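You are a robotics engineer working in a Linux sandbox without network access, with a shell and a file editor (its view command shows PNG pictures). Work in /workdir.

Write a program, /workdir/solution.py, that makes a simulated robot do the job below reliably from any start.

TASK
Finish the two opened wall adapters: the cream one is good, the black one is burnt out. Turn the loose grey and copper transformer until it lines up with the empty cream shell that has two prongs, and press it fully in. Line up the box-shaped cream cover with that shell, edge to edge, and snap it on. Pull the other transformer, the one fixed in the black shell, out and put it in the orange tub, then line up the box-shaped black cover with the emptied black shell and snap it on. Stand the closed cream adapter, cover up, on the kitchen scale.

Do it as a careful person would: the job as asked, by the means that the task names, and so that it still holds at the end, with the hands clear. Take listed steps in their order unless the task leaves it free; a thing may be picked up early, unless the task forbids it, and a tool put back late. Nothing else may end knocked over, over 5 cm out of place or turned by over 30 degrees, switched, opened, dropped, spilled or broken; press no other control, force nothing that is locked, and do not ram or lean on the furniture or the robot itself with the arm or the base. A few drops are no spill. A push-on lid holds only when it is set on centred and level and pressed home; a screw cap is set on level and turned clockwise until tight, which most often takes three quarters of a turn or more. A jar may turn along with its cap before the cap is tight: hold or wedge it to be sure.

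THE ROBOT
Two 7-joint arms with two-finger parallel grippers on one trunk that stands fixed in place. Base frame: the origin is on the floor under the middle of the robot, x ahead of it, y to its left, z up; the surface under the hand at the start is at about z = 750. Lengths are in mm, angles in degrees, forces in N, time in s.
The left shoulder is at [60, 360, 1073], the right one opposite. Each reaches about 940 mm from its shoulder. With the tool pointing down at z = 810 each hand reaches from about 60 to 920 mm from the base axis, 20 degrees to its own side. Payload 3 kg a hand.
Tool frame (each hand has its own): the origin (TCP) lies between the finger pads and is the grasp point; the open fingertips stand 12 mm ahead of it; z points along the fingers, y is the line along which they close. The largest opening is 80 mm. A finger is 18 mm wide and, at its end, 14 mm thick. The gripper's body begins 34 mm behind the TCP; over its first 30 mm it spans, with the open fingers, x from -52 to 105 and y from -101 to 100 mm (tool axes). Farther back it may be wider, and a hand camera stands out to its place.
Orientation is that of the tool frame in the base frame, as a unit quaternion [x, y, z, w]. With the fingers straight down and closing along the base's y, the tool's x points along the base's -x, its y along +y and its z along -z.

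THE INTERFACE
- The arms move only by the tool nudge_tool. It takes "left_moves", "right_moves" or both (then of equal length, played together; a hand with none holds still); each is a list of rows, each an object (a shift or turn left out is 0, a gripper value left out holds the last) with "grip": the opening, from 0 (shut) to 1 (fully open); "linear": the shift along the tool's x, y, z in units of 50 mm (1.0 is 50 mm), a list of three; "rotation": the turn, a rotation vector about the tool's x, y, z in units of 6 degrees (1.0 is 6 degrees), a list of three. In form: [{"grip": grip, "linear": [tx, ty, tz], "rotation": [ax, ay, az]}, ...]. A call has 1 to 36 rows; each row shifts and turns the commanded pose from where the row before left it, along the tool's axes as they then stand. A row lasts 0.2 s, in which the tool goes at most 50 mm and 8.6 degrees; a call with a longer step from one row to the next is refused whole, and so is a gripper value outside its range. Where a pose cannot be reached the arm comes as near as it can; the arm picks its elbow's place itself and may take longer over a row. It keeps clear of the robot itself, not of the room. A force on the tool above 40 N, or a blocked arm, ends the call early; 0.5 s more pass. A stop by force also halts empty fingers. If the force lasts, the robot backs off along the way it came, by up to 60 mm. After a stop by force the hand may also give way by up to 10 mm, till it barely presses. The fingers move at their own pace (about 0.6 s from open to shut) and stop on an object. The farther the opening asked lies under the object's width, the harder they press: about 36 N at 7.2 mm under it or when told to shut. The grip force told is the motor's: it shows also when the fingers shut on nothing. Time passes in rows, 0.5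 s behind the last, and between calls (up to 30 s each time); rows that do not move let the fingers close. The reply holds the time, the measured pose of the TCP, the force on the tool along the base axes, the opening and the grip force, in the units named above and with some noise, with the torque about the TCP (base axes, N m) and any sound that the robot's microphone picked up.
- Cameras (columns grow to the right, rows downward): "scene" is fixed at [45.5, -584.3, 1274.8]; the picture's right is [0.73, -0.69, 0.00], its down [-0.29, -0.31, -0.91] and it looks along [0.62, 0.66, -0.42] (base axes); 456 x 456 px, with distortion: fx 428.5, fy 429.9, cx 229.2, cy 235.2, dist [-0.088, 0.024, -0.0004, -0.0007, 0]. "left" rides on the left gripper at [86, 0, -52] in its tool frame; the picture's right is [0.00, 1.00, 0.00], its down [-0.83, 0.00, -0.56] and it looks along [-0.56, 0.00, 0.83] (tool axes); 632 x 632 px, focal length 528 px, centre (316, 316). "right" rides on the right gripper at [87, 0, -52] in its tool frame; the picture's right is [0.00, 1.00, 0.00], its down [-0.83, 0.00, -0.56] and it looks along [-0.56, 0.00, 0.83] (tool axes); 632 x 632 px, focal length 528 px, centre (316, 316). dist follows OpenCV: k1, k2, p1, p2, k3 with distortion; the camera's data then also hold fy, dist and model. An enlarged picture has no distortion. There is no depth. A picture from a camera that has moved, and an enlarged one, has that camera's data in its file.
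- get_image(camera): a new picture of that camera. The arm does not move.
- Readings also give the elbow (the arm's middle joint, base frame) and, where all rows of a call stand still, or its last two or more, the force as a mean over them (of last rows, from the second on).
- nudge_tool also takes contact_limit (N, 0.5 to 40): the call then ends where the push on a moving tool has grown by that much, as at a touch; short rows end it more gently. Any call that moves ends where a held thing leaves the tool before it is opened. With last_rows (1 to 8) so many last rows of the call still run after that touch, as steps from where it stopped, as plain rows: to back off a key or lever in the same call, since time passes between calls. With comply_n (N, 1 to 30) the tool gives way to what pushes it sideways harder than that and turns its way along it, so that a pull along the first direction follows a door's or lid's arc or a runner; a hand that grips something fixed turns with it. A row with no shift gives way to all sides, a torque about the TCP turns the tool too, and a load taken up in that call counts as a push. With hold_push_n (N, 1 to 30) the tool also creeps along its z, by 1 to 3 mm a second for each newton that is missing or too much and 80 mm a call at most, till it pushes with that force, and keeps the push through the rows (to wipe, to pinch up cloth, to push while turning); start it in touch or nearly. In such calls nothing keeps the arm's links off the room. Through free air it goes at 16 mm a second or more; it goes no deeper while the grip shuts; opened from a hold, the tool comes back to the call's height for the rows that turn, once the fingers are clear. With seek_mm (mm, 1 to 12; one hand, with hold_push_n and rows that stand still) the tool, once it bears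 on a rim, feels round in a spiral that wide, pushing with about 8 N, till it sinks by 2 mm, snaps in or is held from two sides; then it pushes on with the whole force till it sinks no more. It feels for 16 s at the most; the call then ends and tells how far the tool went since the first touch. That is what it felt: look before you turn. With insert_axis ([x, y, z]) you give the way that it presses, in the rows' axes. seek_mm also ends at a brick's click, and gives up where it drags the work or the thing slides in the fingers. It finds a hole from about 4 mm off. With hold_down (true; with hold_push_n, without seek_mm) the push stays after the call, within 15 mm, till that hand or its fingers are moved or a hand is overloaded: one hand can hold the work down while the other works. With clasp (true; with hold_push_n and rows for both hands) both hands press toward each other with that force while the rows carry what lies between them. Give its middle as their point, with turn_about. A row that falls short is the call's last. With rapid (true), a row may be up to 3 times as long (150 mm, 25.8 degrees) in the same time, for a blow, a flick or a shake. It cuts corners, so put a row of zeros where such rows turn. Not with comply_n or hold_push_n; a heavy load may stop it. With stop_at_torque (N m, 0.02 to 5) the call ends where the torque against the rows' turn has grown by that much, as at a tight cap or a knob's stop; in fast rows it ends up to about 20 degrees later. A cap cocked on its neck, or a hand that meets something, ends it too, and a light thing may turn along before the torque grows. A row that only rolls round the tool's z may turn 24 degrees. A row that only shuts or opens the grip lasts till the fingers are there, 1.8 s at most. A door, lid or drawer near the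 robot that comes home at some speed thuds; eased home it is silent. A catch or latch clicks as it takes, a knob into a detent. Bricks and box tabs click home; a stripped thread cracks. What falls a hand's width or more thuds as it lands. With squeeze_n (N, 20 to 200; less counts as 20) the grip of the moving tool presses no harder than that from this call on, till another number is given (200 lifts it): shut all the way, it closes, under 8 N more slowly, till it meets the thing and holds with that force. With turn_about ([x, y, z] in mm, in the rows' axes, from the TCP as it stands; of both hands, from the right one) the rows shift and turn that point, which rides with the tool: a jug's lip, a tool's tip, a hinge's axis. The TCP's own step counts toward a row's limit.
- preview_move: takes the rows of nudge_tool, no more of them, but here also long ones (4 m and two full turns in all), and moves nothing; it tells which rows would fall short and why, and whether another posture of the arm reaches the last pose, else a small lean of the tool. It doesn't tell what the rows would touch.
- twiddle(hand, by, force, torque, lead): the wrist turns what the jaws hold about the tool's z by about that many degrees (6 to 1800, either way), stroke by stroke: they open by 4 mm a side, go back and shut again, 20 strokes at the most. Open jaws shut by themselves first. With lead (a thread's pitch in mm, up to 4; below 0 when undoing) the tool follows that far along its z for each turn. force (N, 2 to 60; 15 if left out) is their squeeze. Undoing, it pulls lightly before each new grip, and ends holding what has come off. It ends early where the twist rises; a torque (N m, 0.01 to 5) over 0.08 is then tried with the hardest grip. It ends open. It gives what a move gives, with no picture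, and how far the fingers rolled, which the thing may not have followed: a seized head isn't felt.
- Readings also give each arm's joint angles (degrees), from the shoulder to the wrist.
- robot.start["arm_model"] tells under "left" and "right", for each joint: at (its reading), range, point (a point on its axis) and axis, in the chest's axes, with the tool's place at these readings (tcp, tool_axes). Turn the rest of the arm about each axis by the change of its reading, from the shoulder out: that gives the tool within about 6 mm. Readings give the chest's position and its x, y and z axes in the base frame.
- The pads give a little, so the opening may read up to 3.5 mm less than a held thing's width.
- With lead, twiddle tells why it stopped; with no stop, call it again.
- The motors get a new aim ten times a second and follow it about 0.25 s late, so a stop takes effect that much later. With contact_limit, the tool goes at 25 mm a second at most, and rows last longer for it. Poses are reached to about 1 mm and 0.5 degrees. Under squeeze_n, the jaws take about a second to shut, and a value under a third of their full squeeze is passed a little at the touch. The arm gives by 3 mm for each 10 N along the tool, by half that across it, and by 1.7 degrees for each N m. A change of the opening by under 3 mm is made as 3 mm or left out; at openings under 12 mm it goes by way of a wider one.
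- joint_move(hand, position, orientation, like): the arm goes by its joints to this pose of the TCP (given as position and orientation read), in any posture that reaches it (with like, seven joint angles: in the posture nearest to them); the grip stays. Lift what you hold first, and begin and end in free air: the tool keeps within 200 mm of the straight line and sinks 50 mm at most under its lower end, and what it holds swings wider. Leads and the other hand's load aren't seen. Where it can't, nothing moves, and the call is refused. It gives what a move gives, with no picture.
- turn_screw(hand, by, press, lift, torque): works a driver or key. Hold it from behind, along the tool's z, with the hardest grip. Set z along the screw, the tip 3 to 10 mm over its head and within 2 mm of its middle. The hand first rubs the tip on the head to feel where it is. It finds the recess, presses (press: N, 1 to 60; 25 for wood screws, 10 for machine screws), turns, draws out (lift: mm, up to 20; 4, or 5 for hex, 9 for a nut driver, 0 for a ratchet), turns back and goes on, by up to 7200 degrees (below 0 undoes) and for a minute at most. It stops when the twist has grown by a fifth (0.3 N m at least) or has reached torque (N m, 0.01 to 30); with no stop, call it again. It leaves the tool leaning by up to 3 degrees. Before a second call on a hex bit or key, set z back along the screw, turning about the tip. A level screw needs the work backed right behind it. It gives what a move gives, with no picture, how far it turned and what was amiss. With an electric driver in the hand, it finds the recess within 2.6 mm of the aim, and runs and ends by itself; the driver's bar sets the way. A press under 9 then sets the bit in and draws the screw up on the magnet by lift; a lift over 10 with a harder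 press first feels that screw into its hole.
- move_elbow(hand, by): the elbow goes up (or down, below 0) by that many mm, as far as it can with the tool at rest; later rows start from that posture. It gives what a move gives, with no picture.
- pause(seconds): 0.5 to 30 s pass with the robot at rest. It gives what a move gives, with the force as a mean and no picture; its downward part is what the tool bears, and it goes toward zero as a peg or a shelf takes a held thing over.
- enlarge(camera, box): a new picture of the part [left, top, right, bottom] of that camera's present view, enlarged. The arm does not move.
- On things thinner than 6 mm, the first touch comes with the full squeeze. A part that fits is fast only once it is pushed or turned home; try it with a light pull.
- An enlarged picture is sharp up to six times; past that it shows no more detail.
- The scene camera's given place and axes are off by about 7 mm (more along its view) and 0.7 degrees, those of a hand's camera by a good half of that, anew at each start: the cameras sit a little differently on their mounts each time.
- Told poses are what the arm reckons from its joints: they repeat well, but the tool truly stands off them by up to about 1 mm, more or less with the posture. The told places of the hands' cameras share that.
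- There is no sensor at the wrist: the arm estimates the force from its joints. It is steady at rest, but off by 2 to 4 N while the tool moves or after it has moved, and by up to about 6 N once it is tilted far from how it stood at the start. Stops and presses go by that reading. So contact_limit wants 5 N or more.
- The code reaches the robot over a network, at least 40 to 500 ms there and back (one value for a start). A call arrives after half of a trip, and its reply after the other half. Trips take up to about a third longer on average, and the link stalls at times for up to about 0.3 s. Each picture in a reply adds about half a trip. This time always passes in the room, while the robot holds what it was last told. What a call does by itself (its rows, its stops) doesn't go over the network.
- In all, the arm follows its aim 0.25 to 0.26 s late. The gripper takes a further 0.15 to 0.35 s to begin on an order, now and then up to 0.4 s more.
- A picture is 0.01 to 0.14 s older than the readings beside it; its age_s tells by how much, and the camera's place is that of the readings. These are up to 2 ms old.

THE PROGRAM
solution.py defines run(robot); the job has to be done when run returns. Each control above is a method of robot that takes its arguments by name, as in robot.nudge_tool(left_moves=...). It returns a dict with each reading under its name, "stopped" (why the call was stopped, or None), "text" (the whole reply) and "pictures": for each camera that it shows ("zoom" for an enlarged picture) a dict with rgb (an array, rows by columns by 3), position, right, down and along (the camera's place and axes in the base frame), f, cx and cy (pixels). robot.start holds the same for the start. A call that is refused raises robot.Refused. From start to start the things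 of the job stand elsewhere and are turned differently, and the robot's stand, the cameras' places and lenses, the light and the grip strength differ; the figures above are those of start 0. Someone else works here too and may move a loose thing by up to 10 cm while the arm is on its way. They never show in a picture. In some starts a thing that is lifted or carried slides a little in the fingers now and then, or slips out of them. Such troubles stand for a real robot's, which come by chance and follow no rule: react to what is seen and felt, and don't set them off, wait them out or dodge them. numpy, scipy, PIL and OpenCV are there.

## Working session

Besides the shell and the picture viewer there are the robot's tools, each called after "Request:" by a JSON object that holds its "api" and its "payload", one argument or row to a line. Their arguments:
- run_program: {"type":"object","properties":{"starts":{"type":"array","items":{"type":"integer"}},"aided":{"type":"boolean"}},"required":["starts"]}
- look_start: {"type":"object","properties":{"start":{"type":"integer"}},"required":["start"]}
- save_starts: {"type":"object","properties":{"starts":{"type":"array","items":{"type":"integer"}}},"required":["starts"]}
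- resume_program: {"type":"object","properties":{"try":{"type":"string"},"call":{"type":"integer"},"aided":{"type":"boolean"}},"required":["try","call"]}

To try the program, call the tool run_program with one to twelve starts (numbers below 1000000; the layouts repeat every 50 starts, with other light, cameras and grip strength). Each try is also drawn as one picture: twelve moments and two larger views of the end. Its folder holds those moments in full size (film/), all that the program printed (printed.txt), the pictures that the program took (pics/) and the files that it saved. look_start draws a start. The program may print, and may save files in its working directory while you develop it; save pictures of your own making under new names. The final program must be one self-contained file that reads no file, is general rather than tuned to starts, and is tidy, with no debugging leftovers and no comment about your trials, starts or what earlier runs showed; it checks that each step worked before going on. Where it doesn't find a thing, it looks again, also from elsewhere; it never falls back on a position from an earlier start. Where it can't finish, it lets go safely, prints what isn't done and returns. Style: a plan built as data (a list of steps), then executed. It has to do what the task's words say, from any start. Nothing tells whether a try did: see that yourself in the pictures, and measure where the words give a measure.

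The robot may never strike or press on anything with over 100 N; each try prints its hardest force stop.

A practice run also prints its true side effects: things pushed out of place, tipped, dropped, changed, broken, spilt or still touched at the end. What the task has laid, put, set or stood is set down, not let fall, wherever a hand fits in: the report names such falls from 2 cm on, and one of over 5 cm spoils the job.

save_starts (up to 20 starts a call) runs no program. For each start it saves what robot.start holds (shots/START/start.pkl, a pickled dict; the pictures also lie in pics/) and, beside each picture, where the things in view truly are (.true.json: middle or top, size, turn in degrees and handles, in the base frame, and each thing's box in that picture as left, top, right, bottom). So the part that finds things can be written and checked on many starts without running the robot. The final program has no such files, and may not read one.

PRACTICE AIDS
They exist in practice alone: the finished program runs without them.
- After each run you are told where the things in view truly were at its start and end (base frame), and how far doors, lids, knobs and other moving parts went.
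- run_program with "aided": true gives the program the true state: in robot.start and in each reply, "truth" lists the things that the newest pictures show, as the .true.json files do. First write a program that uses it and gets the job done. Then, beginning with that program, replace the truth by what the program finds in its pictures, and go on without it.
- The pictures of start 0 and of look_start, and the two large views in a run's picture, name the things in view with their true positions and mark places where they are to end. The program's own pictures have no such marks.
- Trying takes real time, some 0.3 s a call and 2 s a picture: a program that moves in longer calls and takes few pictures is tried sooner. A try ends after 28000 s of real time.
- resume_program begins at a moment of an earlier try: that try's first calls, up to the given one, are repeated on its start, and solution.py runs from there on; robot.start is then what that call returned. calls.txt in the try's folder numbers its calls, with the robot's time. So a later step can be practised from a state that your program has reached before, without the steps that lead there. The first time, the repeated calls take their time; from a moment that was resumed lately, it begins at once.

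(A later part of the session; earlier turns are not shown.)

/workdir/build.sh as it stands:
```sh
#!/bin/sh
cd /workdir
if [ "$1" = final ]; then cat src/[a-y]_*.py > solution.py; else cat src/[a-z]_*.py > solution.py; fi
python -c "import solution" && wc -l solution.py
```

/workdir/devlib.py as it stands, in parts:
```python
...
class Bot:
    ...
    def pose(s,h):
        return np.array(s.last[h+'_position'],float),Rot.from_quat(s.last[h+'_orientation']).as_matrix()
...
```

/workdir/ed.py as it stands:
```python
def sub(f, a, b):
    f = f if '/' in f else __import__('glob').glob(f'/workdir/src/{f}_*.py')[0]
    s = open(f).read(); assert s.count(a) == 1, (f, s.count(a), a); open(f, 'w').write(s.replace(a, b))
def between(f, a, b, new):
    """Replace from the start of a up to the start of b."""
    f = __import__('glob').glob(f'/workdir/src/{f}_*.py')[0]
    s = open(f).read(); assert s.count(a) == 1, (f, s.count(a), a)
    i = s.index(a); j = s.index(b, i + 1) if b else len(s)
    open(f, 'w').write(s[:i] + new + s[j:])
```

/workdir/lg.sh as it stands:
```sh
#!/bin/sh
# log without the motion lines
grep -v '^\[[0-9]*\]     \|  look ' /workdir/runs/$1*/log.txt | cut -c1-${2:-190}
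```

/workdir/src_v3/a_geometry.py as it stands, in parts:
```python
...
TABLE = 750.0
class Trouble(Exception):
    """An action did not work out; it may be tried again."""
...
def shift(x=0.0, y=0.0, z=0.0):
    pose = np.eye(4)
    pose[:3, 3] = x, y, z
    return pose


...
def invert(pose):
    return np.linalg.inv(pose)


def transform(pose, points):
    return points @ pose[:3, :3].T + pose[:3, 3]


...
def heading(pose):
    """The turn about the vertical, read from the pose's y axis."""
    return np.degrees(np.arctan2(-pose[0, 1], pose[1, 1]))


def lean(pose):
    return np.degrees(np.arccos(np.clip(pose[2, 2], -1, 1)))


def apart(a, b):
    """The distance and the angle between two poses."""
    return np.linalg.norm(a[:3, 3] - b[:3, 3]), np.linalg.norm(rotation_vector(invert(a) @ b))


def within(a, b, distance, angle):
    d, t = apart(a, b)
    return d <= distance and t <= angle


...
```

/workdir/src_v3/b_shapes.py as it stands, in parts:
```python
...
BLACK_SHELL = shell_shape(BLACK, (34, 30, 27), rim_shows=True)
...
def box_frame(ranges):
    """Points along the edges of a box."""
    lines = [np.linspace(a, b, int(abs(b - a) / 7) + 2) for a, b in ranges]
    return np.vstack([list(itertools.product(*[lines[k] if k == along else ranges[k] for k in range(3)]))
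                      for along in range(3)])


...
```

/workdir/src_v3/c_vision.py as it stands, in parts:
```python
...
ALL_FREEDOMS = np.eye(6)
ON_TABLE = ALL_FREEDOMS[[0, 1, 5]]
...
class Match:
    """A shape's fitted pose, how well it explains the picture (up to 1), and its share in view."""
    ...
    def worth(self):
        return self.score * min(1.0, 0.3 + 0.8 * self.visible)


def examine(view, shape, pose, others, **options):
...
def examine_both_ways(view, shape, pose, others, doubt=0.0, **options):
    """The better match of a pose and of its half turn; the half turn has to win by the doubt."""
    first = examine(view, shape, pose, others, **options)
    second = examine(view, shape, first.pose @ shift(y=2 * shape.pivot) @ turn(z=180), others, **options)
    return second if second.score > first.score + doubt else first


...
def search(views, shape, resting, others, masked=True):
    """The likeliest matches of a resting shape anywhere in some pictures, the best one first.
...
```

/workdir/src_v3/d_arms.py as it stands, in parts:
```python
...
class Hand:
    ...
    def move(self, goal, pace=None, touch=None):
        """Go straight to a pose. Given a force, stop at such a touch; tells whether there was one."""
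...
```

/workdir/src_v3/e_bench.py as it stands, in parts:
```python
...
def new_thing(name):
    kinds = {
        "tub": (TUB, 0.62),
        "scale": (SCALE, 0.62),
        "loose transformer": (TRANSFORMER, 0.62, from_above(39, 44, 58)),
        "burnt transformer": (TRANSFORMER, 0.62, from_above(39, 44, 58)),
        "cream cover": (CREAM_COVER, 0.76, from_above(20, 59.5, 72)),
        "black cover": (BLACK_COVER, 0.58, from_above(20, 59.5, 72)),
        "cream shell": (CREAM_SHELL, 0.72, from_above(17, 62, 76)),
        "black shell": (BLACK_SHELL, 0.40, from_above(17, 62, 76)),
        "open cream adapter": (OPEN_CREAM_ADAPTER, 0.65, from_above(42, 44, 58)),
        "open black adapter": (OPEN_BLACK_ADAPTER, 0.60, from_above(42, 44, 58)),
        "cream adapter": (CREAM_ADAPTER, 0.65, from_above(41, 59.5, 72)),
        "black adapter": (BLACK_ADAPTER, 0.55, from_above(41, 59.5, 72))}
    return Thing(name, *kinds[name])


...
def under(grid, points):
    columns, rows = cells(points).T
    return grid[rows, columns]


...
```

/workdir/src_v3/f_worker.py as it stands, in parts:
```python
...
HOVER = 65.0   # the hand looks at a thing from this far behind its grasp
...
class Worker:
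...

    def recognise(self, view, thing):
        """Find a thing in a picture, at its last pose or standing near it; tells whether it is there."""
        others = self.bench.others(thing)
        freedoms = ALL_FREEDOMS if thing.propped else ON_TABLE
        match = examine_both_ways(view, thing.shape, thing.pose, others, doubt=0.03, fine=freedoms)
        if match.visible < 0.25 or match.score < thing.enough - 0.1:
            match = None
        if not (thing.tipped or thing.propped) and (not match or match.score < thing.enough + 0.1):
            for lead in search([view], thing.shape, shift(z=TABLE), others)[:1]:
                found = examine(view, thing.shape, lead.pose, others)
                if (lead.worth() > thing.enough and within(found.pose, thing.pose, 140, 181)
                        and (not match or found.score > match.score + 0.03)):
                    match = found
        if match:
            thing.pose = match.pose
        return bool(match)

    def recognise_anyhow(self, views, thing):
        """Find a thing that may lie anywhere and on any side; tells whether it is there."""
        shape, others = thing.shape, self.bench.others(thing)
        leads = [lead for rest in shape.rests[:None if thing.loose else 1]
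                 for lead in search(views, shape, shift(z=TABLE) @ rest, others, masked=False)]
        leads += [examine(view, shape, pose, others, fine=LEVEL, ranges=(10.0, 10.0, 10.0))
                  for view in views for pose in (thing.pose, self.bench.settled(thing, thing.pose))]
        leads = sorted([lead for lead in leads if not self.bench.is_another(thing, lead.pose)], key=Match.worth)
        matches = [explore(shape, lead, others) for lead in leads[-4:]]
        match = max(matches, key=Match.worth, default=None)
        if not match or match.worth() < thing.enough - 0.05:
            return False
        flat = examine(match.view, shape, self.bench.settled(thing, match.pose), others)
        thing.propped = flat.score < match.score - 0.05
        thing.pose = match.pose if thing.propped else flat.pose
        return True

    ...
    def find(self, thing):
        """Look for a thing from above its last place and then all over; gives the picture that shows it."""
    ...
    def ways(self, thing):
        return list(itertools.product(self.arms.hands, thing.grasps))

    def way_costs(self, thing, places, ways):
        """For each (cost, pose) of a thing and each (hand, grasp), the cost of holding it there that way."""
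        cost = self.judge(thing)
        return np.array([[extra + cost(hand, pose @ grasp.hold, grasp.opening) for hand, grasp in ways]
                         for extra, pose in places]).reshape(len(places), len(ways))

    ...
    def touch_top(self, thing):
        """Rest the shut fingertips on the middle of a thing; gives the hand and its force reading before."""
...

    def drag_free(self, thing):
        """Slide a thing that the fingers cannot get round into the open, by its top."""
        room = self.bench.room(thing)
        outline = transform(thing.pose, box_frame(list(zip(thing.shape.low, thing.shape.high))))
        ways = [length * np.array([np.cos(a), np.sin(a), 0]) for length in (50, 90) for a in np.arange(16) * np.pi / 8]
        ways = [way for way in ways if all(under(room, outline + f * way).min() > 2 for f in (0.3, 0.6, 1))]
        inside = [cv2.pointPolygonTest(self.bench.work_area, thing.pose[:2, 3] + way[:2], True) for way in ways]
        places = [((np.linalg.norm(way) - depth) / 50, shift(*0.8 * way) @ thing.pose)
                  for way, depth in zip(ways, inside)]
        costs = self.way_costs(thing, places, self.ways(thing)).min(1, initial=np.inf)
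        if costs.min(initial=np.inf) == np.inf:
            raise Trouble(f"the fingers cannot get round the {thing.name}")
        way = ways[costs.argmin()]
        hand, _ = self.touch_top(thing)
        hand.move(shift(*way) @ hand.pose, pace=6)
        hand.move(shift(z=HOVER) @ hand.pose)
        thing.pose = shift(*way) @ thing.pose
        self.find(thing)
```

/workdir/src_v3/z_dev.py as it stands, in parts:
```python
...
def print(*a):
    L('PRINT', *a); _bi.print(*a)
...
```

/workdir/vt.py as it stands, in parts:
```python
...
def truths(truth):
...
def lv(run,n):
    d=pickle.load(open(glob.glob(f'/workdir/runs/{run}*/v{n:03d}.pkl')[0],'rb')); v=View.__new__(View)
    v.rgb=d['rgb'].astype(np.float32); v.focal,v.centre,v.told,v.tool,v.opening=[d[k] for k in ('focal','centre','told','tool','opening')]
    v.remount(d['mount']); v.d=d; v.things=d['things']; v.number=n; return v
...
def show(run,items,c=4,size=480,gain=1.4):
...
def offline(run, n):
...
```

View /workdir/my/m.png

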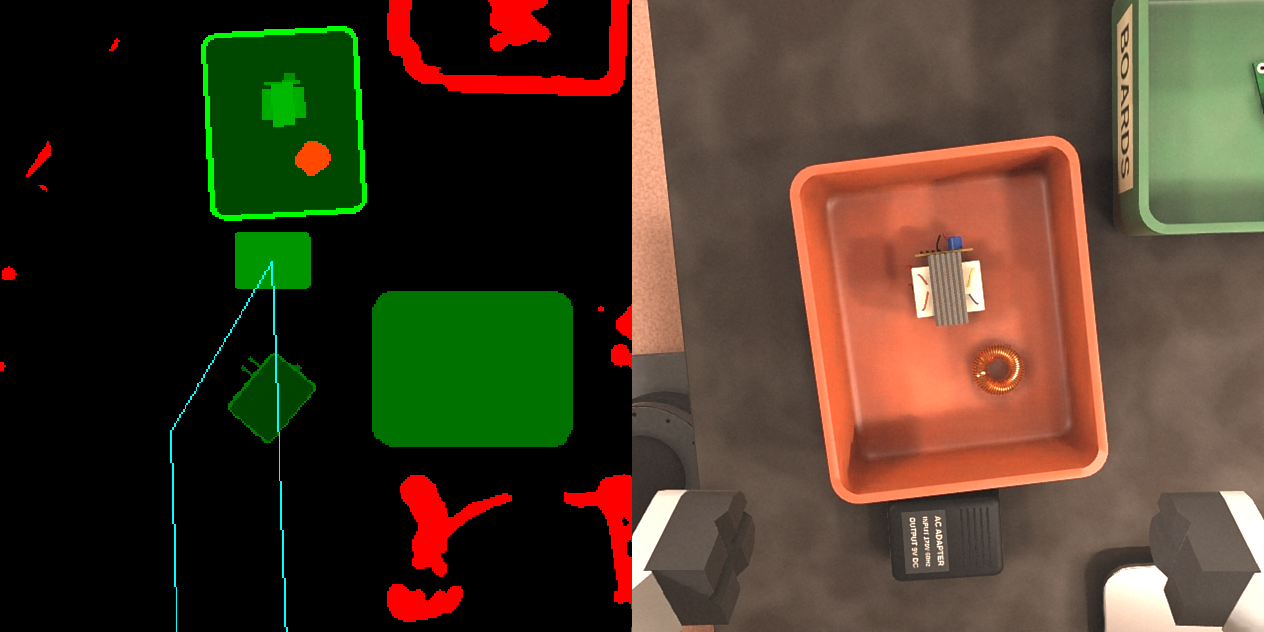

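```bash
cd /workdir && python - <<'E'
from ed import *
between('f','    def drag_free(self, thing):',None,'''    def drag_free(self, thing):
        """Slide a thing that the fingers cannot get round by its top: to where they can, else into the open."""
        room = self.bench.room(thing)
        outline = transform(thing.pose, box_frame(list(zip(thing.shape.low, thing.shape.high))))
        options = []
        for length, angle in itertools.product((50, 90, 130), np.arange(16) * np.pi / 8):
            way = length * np.array([np.cos(angle), np.sin(angle), 0])
            spare = [under(room, outline + share * way).min() for share in np.linspace(0.2, 1, 5)]
            if min(spare) > 2:
                inside = cv2.pointPolygonTest(self.bench.work_area, thing.pose[:2, 3] + way[:2], True)
                grip = self.way_costs(thing, [(0, shift(*0.85 * way) @ thing.pose)], self.ways(thing)).min()
                options.append((min(grip, 30 - min(spare[-1], 60) / 10) + (length - inside) / 50, way))
        if not options:
            raise Trouble(f"the fingers cannot get round the {thing.name}")
        _, way = min(options, key=lambda option: option[0])
        hand, _ = self.touch_top(thing)
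        hand.move(shift(*way) @ hand.pose, pace=6)
        hand.move(shift(z=HOVER) @ hand.pose)
        thing.pose = shift(*way) @ thing.pose
        self.find(thing)
''')
E
./build.sh; grep -n "^ *19[01]" runs/032_start33/calls.txt | cut -c1-150; ./lg.sh 032_start13 150 | sed -n '/black cover on/,$p' | head -24
```

```text
1783 solution.py
190:190 322.0 s nudge_tool
191:191 322.2 s get_image
[224] STEP snap the black cover on t 412.9 cpu 78
[227]   REC v053 black cover True (550.1 269.1 750.0 y-90.0 l0.0) moved 3.0 0.2 ERR(0.9 0.1 0.0 y0.0) tilt0 0.78/1.0 0.61/1.0 0.1s
[234]   LOAD v054 black cover change [ 1.4 -0.3 -0.5] [ 0.  -0.4 -0.1] ERR(1.2 -0.5 -0.4 y-0.1) tilt0 0.77/0.8
[234]   REC v054 black shell True (549.5 126.7 750.0 y-51.1 l0.2) moved 4.8 3.6 ERR(1.0 -13.0 -0.0 y-0.1) tilt0 0.40/0.8 0.42/0.7 0.26/0.8 0.27/0.9 0.
[236]   LOAD v055 black cover change [-0.5 -0.3  0.1] [-0.  -0.  -0.2] ERR(1.1 -0.6 -0.4 y-0.0) tilt0 0.79/0.8
[243]   REC v056 black cover True (549.5 126.5 772.0 y-50.8 l0.2) moved 0.1 0.3 ERR(0.1 -0.7 -0.0 y0.2) tilt0 0.81/1.0 0.54/1.0 0.1s
[267] PRINT Trouble (snap the black cover on): the black cover did not snap home.
[267] STEP snap the black cover on t 465.8 cpu 79
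[272]   REC v057 black shell False (549.5 126.7 750.0 y-51.1 l0.2) moved 0.0 0.0 ERR(1.0 -13.0 -0.0 y-0.1) tilt0 -0.06/0.9 -0.05/0.9 0.32/0.9 0.26/0.9
[272]   ANY [57, 58] black cover True (558.1 126.2 775.4 y-50.1 l12.2) side 0 lean 12 propped True TRUE [([559.0, 146.0, 761.0], -51.0, 0), ([551.0, 1
[274]   ANY [59] black cover True (550.8 126.6 770.7 y-50.8 l0.7) side 0 lean 1 propped True ERR(0.2 -0.4 -1.3 y0.2) tilt0 0.71/1.0 0.71/1.0 0.71/1.0 
[277]   REC v060 black cover True (550.8 125.8 770.6 y-50.7 l0.4) moved 0.8 0.4 ERR(0.8 -0.9 -1.4 y0.3) tilt0 0.88/1.0 0.60/1.0 0.1s
[284]   LOAD v061 black cover change [ 0.8  0.7 -3.5] [-0.3 -0.6  0.3] ERR(0.7 -0.1 -0.6 y0.2) tilt0 0.45/0.8 0.69/0.9 0.52/0.7 0.71/0.9 0.54/0.7 0.53
[284]   REC v061 black shell True (556.2 132.9 750.0 y129.4 l0.2) moved 9.1 179.5 ERR(0.4 -4.0 -0.0 y-179.6) tilt0 0.51/0.7 0.56/0.8 0.1s
[286]   LOAD v062 black cover change [-1.5  0.5 -1.2] [-0.   0.1 -0.2] ERR(-1.4 -0.0 -0.5 y-0.3) tilt0 0.80/0.9
[286]   REC v062 black shell True (560.3 135.3 750.0 y-49.8 l0.2) moved 4.8 179.2 ERR(1.1 0.8 -0.0 y1.2) tilt0 0.60/0.7 0.63/0.7 0.1s
[288]   LOAD v063 black cover change [ 1.3 -0.3 -0.4] [0.1 0.1 0.1] ERR(0.0 0.7 -1.0 y-0.1) tilt0 0.70/0.9
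[288]   REC v063 black shell True (558.8 135.7 750.0 y-51.4 l0.2) moved 1.5 1.6 ERR(-0.1 -0.1 -0.0 y-0.4) tilt0 0.73/0.7 0.65/0.7 0.1s
[290]   LOAD v064 black cover change [ 0.3 -0.1  0.1] [-0.   0.  -0.1] ERR(0.5 0.1 -0.7 y-0.4) tilt0 0.71/0.9
[297]   REC v065 black cover True (558.1 135.3 772.0 y-51.3 l0.2) moved 0.9 0.1 ERR(0.6 -0.4 -1.0 y-0.3) tilt0 0.84/1.0 0.61/1.0 0.2s
[311]   REC v066 black adapter True (560.3 134.6 750.0 y-50.6 l0.2) moved 0.4 0.7 ERR(1.1 -0.4 -0.0 y0.4) tilt0 0.70/0.9 0.53/0.9 0.1s
[311] STEP stand the black adapter as it stood t 547.5 cpu 98
[314]   REC v067 black adapter True (560.4 134.5 750.0 y-50.7 l0.2) moved 0.1 0.1 ERR(1.2 -0.4 -0.0 y0.3) tilt0 0.78/1.0 0.53/0.9 0.1s
[321]   LOAD v068 black adapter change [ 1.   0.6 -0.4] [ 0.  -0.1 -0.3] ERR(0.5 -0.1 -0.1 y0.8) tilt1 0.76/0.8
```

```bash
cd /workdir && cat probe_head.py; for s in 12 16 20; do echo == $s; ./lg.sh 032_start$s 200 | grep -A7 PRINT | grep -v "^--" | cut -c1-175 | head -34; done
```

```text
import pickle, glob
def resumed(robot, run, n):
    """Worker restored to view n of a run."""
    folder = glob.glob(f'/workdir/runs/{run}*')[0]
    d = pickle.load(open(f'{folder}/v{n:03d}.pkl', 'rb'))
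    s0 = pickle.load(open('/workdir/shots/0/start.pkl', 'rb'))
    class R:
        start = s0; Refused = robot.Refused
        def __getattr__(s, k): return getattr(robot, k)
    w = Worker(R()); _S['W'] = w
    w.arms.call('pause', seconds=0.5)
    for f in sorted(glob.glob(f'{folder}/v*.pkl')):
        e = pickle.load(open(f, 'rb')); h = getattr(w.arms, e['hand']); h.mount = e['mount']; h.lens = invert(e['tool']) @ e['told']
    hand = getattr(w.arms, d['hand'])
    for k, p in d['things'].items(): w.bench.add(k, p)
    w.bench.clutter = pickle.load(open(f'{folder}/clutter.pkl', 'rb'))
    first = pickle.load(open(f'{folder}/v023.pkl', 'rb'))['things']
    w.bench.work_area = cv2.convexHull(np.array([p[:2, 3] for k, p in first.items() if k not in ('tub', 'scale')], np.float32))
    if d['load']:
        hand.load = w.bench.things[d['load']]; hand.hold = invert(hand.load.pose) @ d['tool']; hand.grasp = hand.load.grasps[0]
    return w, hand
def tr(robot, hand):
    t = robot.get_image(camera=hand.name)['truth']
    return [(x['name'][-6:], x['centre'], x['yaw'], x['tilt']) for x in t if 'adapter' in x['name'] and 'centre' in x and np.hypot(*np.subtract(x['centre'][:2], hand.pose[:2, 3])) < 60]
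def flip(w, thing, sides):
    real = Thing.tipped
    for k in sides:
        Thing.tipped = property(lambda s: True if s is thing else real.fget(s))
        L('FLIP', thing.name, k)
        try: w.carry(thing, Goal(w.open_places(thing, thing.shape.rests[k])))
        finally: Thing.tipped = real
== 12
[56] PRINT Trouble (press the loose transformer into the cream shell): the loose transformer slipped out of the fingers.
[56] STEP press the loose transformer into the cream shell t 118.1 cpu 36
[61]   REC v024 cream cover True (570.9 -365.9 750.0 y-90.7 l0.0) moved 3.6 0.7 ERR(-0.1 -0.1 0.0 y0.3) tilt0 0.96/1.0 0.69/1.0 0.1s
[61]   REC v024 cream shell True (532.8 -512.1 750.0 y173.2 l0.0) moved 22.5 1.4 ERR(-0.9 -0.6 0.0 y0.2) tilt0 0.32/0.9 0.32/0.9 0.90/0.9 0.80/0.9 0.22/0.9 0.20/0.9 0.44/0.7 0
[61]   ANY [24, 25] loose transformer True (552.4 -413.0 772.0 y-87.6 l89.8) side 3 lean 90 propped False TRUE [([560.0, -433.0, 775.0], -176.0, 90)] mid [ 553.2 -431.9  772.1
[63]   ANY [26] loose transformer True (552.2 -413.3 772.0 y-87.5 l89.8) side 3 lean 90 propped False TRUE [([560.0, -433.0, 775.0], -176.0, 90)] mid [ 553.1 -432.3  772.1] 0.
[66]   REC v027 loose transformer True (552.4 -414.1 772.0 y-87.8 l89.8) moved 0.8 0.2 TRUE [([560.0, -433.0, 775.0], -176.0, 90)] mid [ 553.2 -433.   772.1] 0.77/0.9 0.71/0.9
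[74]   LOAD v028 loose transformer change [ 1.6  0.3 -0.9] [-0.7  0.  -0.5] TRUE [([557.0, -217.0, 813.0], 158.0, 90)] mid [ 550.2 -219.7  808.3] 0.83/0.7
[229] PRINT Trouble (put that transformer in the orange tub): the burnt transformer slipped out of the fingers.
[229] STEP put that transformer in the orange tub t 385.6 cpu 74
[234]   ANY [51, 52] burnt transformer True (643.7 149.8 773.1 y-73.2 l90.0) side 1 lean 90 propped False TRUE [([626.0, 148.0, 781.0], -73.0, 90)] mid [625.5 144.4 773.1] 0.7
[236]   ANY [53] burnt transformer True (643.6 149.2 773.1 y-58.6 l90.0) side 1 lean 90 propped False TRUE [([626.0, 148.0, 781.0], -73.0, 90)] mid [625.5 143.7 773.1] 0.79/0.
[238]   REC v054 tub True (779.8 259.3 750.0 y-88.1 l0.0) moved 1.3 0.1 ERR(1.6 -1.2 0.0 y-0.1) tilt0 0.88/1.0 0.88/1.0 0.1s
[241]   REC v055 burnt transformer True (643.2 149.2 773.1 y-58.6 l90.0) moved 0.4 0.0 TRUE [([626.0, 148.0, 781.0], -73.0, 90)] mid [625.1 143.7 773.1] 0.82/0.9 0.60/0.9 0.2s
[249]   LOAD v056 burnt transformer change [0. 0. 0.] [ 0.  0. -0.] TRUE [([762.0, 262.0, 819.0], -89.0, 85)] mid [757.8 258.7 814.9] 0.43/0.9 0.46/0.9 0.41/0.9 0.41/0.9 0.30/
[256]   REC v057 burnt transformer True (777.0 261.2 777.1 y-88.9 l90.0) moved 1.9 0.8 TRUE [([760.0, 265.0, 785.0], -89.0, 90)] mid [758.1 260.8 777.1] 0.69/0.9 0.52/0.9 0.1s
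[349] PRINT All steps are done.
== 16
[57] PRINT Trouble (press the loose transformer into the cream shell): the loose transformer slipped out of the fingers.
[57] STEP press the loose transformer into the cream shell t 136.5 cpu 34
[62]   REC v024 cream shell True (311.2 -76.3 750.0 y11.1 l0.0) moved 1.6 0.1 ERR(-0.8 0.7 0.0 y0.1) tilt0 0.91/0.9 0.84/0.9 0.0s
[62]   ANY [24, 25] loose transformer True (246.1 -224.5 750.0 y-82.6 l0.0) side 0 lean 0 propped False ERR(-0.6 -0.3 0.0 y-0.6) tilt0 0.92/0.9 0.92/0.9 0.91/0.9 0.91/0.9 0.91
[64]   ANY [26] loose transformer True (246.2 -224.1 750.0 y-82.3 l0.0) side 0 lean 0 propped False ERR(-1.0 -0.2 0.0 y-0.3) tilt0 0.91/0.9 0.91/0.9 0.90/0.9 0.86/0.9 0.79/0.9
[68]   REC v027 loose transformer True (247.5 -224.7 750.0 y-82.4 l0.0) moved 1.4 0.1 ERR(-0.3 1.1 0.0 y-0.4) tilt0 0.87/0.9 0.74/0.9 0.1s
[74] PRINT Trouble (press the loose transformer into the cream shell): the loose transformer slipped out of the fingers.
[74] STEP press the loose transformer into the cream shell t 185.2 cpu 46
[79]   REC v028 cream shell True (311.5 -76.6 750.0 y11.0 l0.0) moved 0.4 0.1 ERR(-0.6 0.4 0.0 y0.0) tilt0 0.93/0.9 0.84/0.9 0.1s
[79]   ANY [28, 29] loose transformer True (248.6 -222.0 750.0 y-80.4 l0.0) side 0 lean 0 propped False ERR(-0.4 -0.0 0.0 y-0.4) tilt0 0.92/0.9 0.92/0.9 0.91/0.9 0.91/0.9 0.91
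[81]   ANY [30] loose transformer True (248.5 -221.9 750.0 y-80.3 l0.0) side 0 lean 0 propped False ERR(-0.5 -0.0 0.0 y-0.3) tilt0 0.88/0.9 0.87/0.9 0.87/0.9 0.87/0.9 0.80/0.9
[85]   REC v031 loose transformer True (250.2 -222.4 750.0 y-80.4 l0.0) moved 1.7 0.1 ERR(0.3 1.5 0.0 y-0.4) tilt0 0.90/0.9 0.78/0.9 0.1s
[92]   LOAD v032 loose transformer change [ 2.1 -0.5  0.8] [ 0.  -2.1 -0.2] ERR(2.2 0.6 0.5 y0.4) tilt2 0.82/0.9
[92]   REC v032 cream shell True (312.7 -77.1 750.0 y11.2 l0.0) moved 1.3 0.2 ERR(0.5 -0.3 0.0 y0.2) tilt0 0.91/0.8 0.82/0.8 0.1s
[232] PRINT Trouble (snap the black cover on): the black cover slipped out of the fingers.
[232] STEP snap the black cover on t 476.5 cpu 69
[238]   REC v053 black shell True (400.0 71.4 750.0 y-54.8 l0.2) moved 1.7 0.0 ERR(0.7 0.4 -0.0 y0.2) tilt0 0.71/0.9 0.63/0.9 0.1s
[238]   ANY [53, 54] black cover True (402.1 220.3 750.0 y-89.7 l0.0) side 0 lean 0 propped False ERR(-0.3 1.1 0.0 y0.3) tilt0 0.81/1.0 0.80/1.0 0.80/1.0 0.80/1.0 0.80/1.0 fla
[240]   ANY [55] black cover True (402.4 220.1 750.0 y-89.8 l0.0) side 0 lean 0 propped False ERR(-0.1 1.4 0.0 y0.2) tilt0 0.87/1.0 0.87/1.0 0.87/1.0 0.87/1.0 0.86/1.0 flat ['
[243]   REC v056 black cover True (401.9 220.0 750.0 y-89.8 l0.0) moved 0.6 0.1 ERR(0.0 0.9 0.0 y0.2) tilt0 0.86/1.0 0.63/1.0 0.2s
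[250]   LOAD v057 black cover change [ 0.6 -0.5  0.5] [-0.   0.2 -0.2] ERR(0.8 0.5 0.7 y0.6) tilt1 0.73/0.8
[250]   REC v057 black shell True (399.6 71.6 750.0 y-55.4 l0.2) moved 0.4 0.6 ERR(0.3 0.2 -0.0 y-0.4) tilt0 0.78/0.7 0.64/0.8 0.1s
[314] PRINT All steps are done.
== 20
[127] PRINT Trouble (pull the transformer out of the black shell): the open black adapter slipped out of the fingers.
[127] STEP pull the transformer out of the black shell t 232.0 cpu 42
[132]   REC v036 black cover True (599.3 222.8 750.0 y-90.0 l0.0) moved 2.0 0.0 ERR(-2.8 -0.7 0.0 y-0.0) tilt0 0.87/1.0 0.66/1.0 0.1s
[132]   ANY [36, 37] open black adapter True (598.3 74.9 750.0 y-54.1 l0.0) side 0 lean 0 propped False ERR(-3.2 0.9 0.0 y-0.1) tilt0 0.83/0.9 0.83/0.9 0.83/0.9 0.83/0.9 0.83/
[134]   ANY [38] open black adapter True (598.4 73.9 750.0 y-54.2 l0.0) side 0 lean 0 propped False ERR(-2.4 0.4 0.0 y-0.2) tilt0 0.88/0.9 0.88/0.9 0.88/0.9 0.85/0.9 0.76/0.9 
[138]   REC v039 open black adapter True (600.9 72.6 750.0 y-54.1 l0.0) moved 2.9 0.1 ERR(0.1 1.7 0.0 y-0.1) tilt0 0.65/0.9 0.57/0.9 0.26/0.9 0.22/0.9 0.02/0.0 0.02/0.0 0.12/0
[165]   REC v040 burnt transformer True (594.6 65.3 753.0 y-54.3 l0.0) moved 2.4 0.1 ERR(-1.6 0.3 -1.0 y-0.3) tilt0 0.89/0.9 0.76/0.8 0.2s
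[165] STEP put that transformer in the orange tub t 305.4 cpu 58
[281] PRINT All steps are done.
```

```bash
cd /workdir && grep -h "REC.*black shell" runs/02[3-6]*/log.txt runs/032*/log.txt | awk '{print $3,$6,$12,$13,$14,$15,$16,$17,$18,$20,$21}' | cut -c1-100 | column -t | head -70
```

```text
bash: column: command not found
```

```bash
cd /workdir && cat > t21.py <<'E'
import glob,re,numpy as np,collections
S=collections.defaultdict(list)
for f in sorted(glob.glob('runs/02[2-6]*/log.txt')+glob.glob('runs/03[2-9]*/log.txt')):
    for l in open(f):
        m=re.search(r'REC (v\d+) ([a-z ]+) (True|False) .*moved (\S+) (\S+) ERR\((\S+) (\S+) (\S+) y(\S+)\) tilt(\d+) (\S+?)/(\S+) (\S+?)/',l)
        if m:
            e=np.hypot(float(m[6]),float(m[7])); s=max(float(m[11]),float(m[13]))
            S[m[2]].append((s,e,float(m[9]),f[5:-8],m[1],m[3]))
for k,v in S.items():
    good=np.array([x[0] for x in v if x[1]<3.5 and abs(x[2])<3])
    print(k,len(v),'good scores pct',np.percentile(good,[0,5,25,50]).round(2),'bad:',[(x[0],round(x[1],1),x[2],x[3],x[4]) for x in v if (x[1]>=4.5 or abs(x[2])>=3) and x[5]=='True'][:8])
print(sorted((x[0],round(x[1],1),x[3],x[4]) for x in S['black shell'])[:25])
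E
python t21.py
```

```text
black cover 90 good scores pct [0.1  0.7  0.79 0.83] bad: [(0.77, np.float64(6.5), -0.5, '023_start2', 'v009'), (0.74, np.float64(6.1), -0.2, '023_start3', 'v009'), (0.8, np.float64(4.7), -0.3, '023_start8', 'v009'), (0.77, np.float64(6.1), -0.4, '026_start10', 'v009'), (0.82, np.float64(5.8), 0.3, '026_start12', 'v009'), (0.84, np.float64(7.4), -0.3, '026_start19', 'v009'), (0.84, np.float64(5.4), -0.8, '026_start32', 'v009'), (0.8, np.float64(5.5), 0.2, '032_start12', 'v009')]
cream cover 91 good scores pct [0.78 0.8  0.84 0.92] bad: [(0.97, np.float64(5.8), -0.2, '023_start1', 'v016'), (0.97, np.float64(6.5), 0.2, '023_start2', 'v016'), (0.96, np.float64(6.7), -0.2, '023_start3', 'v016'), (0.83, np.float64(7.4), 0.2, '026_start32', 'v016'), (0.96, np.float64(7.9), 0.2, '026_start6', 'v016'), (0.88, np.float64(5.5), -0.1, '026_start9', 'v016'), (0.96, np.float64(6.8), -0.2, '032_start11', 'v016'), (0.88, np.float64(5.0), 0.3, '032_start18', 'v016')]
loose transformer 68 good scores pct [-0.01  0.71  0.77  0.84] bad: []
cream shell 32 good scores pct [0.32 0.82 0.84 0.87] bad: []
open cream adapter 58 good scores pct [0.75 0.77 0.81 0.86] bad: []
cream adapter 118 good scores pct [0.63 0.78 0.85 0.89] bad: [(0.84, np.float64(146.9), -120.6, '026_start12', 'v105'), (0.81, np.float64(4.8), -0.2, '032_start20', 'v058'), (0.83, np.float64(4.7), 0.3, '032_start20', 'v060')]
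open black adapter 117 good scores pct [0.57 0.62 0.74 0.82] bad: []
burnt transformer 97 good scores pct [0.67 0.76 0.8  0.86] bad: [(0.32, np.float64(18.7), 179.8, '023_start3', 'v052'), (0.76, np.float64(19.0), 179.9, '023_start3', 'v053'), (0.77, np.float64(18.5), -179.5, '023_start3', 'v055'), (0.78, np.float64(18.2), 179.8, '023_start3', 'v057'), (0.77, np.float64(18.7), -179.7, '023_start3', 'v059'), (0.09, np.float64(19.0), -0.1, '023_start3', 'v061'), (0.76, np.float64(18.4), -0.2, '023_start3', 'v062')]
tub 65 good scores pct [0.8  0.85 0.88 0.89] bad: [(0.88, np.float64(2.8), 180.0, '023_start3', 'v058'), (0.89, np.float64(3.0), 180.0, '023_start3', 'v060'), (0.92, np.float64(1.2), -180.0, '023_start5', 'v039'), (0.92, np.float64(1.4), -180.0, '023_start5', 'v043'), (0.86, np.float64(1.1), -179.9, '023_start8', 'v039'), (0.87, np.float64(1.0), -180.0, '023_start8', 'v043'), (0.86, np.float64(1.4), 179.9, '026_start10', 'v039'), (0.89, np.float64(1.9), 179.9, '026_start10', 'v043')]
black shell 34 good scores pct [0.08 0.63 0.68 0.72] bad: [(0.42, np.float64(13.0), -0.1, '032_start13', 'v054'), (0.56, np.float64(4.0), -179.6, '032_start13', 'v061')]
black adapter 82 good scores pct [0.69 0.72 0.77 0.81] bad: [(0.78, np.float64(4.8), 0.2, '032_start12', 'v064')]
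scale 60 good scores pct [0.62 0.67 0.7  0.74] bad: [(0.69, np.float64(0.4), -179.8, '026_start39', 'v052'), (0.65, np.float64(0.6), -179.8, '026_start39', 'v056')]
[(-0.05, np.float64(13.0), '032_start13', 'v057'), (0.06, np.float64(16.1), '032_start13', 'v045'), (0.08, np.float64(1.3), '026_start10', 'v047'), (0.42, np.float64(13.0), '032_start13', 'v054'), (0.56, np.float64(4.0), '032_start13', 'v061'), (0.63, np.float64(1.4), '032_start13', 'v062'), (0.64, np.float64(2.6), '026_start26', 'v045'), (0.65, np.float64(1.3), '032_start21', 'v045'), (0.66, np.float64(1.0), '026_start14', 'v045'), (0.67, np.float64(0.6), '023_start7', 'v045'), (0.67, np.float64(1.5), '032_start18', 'v045'), (0.68, np.float64(1.2), '023_start5', 'v045'), (0.69, np.float64(0.8), '026_start26', 'v049'), (0.7, np.float64(1.8), '032_start11', 'v045'), (0.71, np.float64(0.8), '032_start16', 'v053'), (0.71, np.float64(1.0), '026_start6', 'v045'), (0.71, np.float64(1.8), '026_start32', 'v045'), (0.72, np.float64(2.0), '032_start39', 'v045'), (0.72, np.float64(2.9), '032_start12', 'v060'), (0.73, np.float64(0.1), '032_start13', 'v063'), (0.73, np.float64(0.9), '023_start8', 'v045'), (0.73, np.float64(1.3), '026_start10', 'v045'), (0.73, np.float64(1.4), '026_start39', 'v045'), (0.73, np.float64(1.9), '026_start12', 'v049'), (0.75, np.float64(0.6), '032_start17', 'v045')]
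```

```bash
cd /workdir && python - <<'E'
from ed import *
between('f','    def recognise(self, view, thing):','    def recognise_anyhow','''    def recognise(self, view, thing):
        """Find a thing in a picture, at its last pose or standing near it; tells whether it is there."""
        shape, others = thing.shape, self.bench.others(thing)
        freedoms = ALL_FREEDOMS if thing.propped else ON_TABLE
        match = examine_both_ways(view, shape, thing.pose, others, doubt=0.03, fine=freedoms)
        if match.score < thing.enough + 0.1:
            nudged = max((examine(view, shape, shift(x, y) @ thing.pose, others, fine=freedoms, ranges=(6, 6, 12))
                          for x, y in itertools.product((-11, 0, 11), repeat=2)), key=Match.worth)
            match = nudged if nudged.worth() > match.worth() + 0.03 else match
        if match.visible < 0.25 or match.score < thing.enough - 0.1:
            match = None
        if not (thing.tipped or thing.propped) and (not match or match.score < thing.enough + 0.1):
            for lead in search([view], shape, shift(z=TABLE), others)[:1]:
                found = examine(view, shape, lead.pose, others)
                if (lead.worth() > thing.enough and within(found.pose, thing.pose, 140, 181)
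                        and (not match or found.score > match.score + 0.03)):
                    match = found
        if match:
            thing.pose = match.pose
        return bool(match)

''')
sub('e','(BLACK_SHELL, 0.40,','(BLACK_SHELL, 0.58,')
E
cat > t22.py <<'E'
from vt import *
for run,n in [('032_start13',45),('032_start13',54),('032_start13',57),('032_start13',61),('032_start13',62),('026_start10',47),('026_start26',45),('032_start21',45)]:
    w=offline(run,n); v=lv(run,n); th=w.bench.things['black shell']; t=time.time()
    ok=w.recognise(v,th)
    P=min([p for k,p in truths(v.d['truth']) if k=='S'],key=lambda p:apart(p,th.pose)[0]); e=invert(P)@th.pose
    print(run,n,ok,e[:3,3].round(1),round(heading(e),1),round(examine(v,th.shape,th.pose,w.bench.others(th)).score,2),round(time.time()-t,1))
    t=time.time(); ok=w.recognise_anyhow([v],th); e=invert(P)@th.pose
    print('   any',ok,e[:3,3].round(1),round(heading(e),1),round(lean(e),1),round(time.time()-t,1))
show('032_start13',[(45,'black shell'),(54,'black shell'),(57,'black shell')],3,420,1.8)
E
python t22.py
```

```text
032_start13 45 False [  6.9 -14.5  -0. ] -3.7 0.14 1.2
   any False [  6.9 -14.5  -0. ] -3.7 0.2 7.0
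032_start13 54 True [ 0.8  0.8 -0. ] 1.2 0.62 0.8
   any False [ 0.8  0.8 -0. ] 1.2 0.2 4.8
032_start13 57 False [  1. -13.  -0.] -0.1 0.18 0.9
   any False [  1. -13.  -0.] -0.1 0.2 4.7
032_start13 61 True [ 0.3  0.7 -0. ] 0.2 0.7 0.4
   any True [ 0.6  0.6 -0.5] 0.2 1.4 3.7
032_start13 62 True [ 1.2  1.  -0. ] -179.6 0.62 0.7
   any True [1.3 0.8 0.7] -179.3 0.2 3.5
026_start10 47 False [ 1.  -0.9 -0. ] -0.8 0.45 1.3
   any True [-17.5 -38.3  47. ] 97.2 90.0 6.5
026_start26 45 True [-2.5  0.8  0. ] -0.2 0.56 1.3
   any True [ 4.5 -2.9 -3.9] 0.6 17.7 7.2
032_start21 45 True [-0.9  1.   0. ] 1.0 0.66 1.0
   any True [-0.3  1.1  0.4] 0.4 1.9 4.9
```

View /workdir/my/m.png

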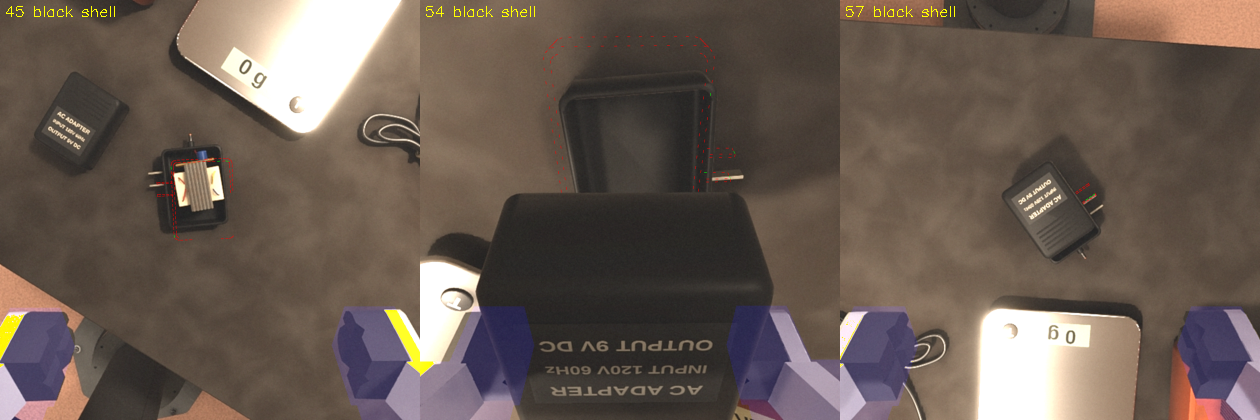

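```bash
cd /workdir && ./build.sh
```

```text
1787 solution.py
```

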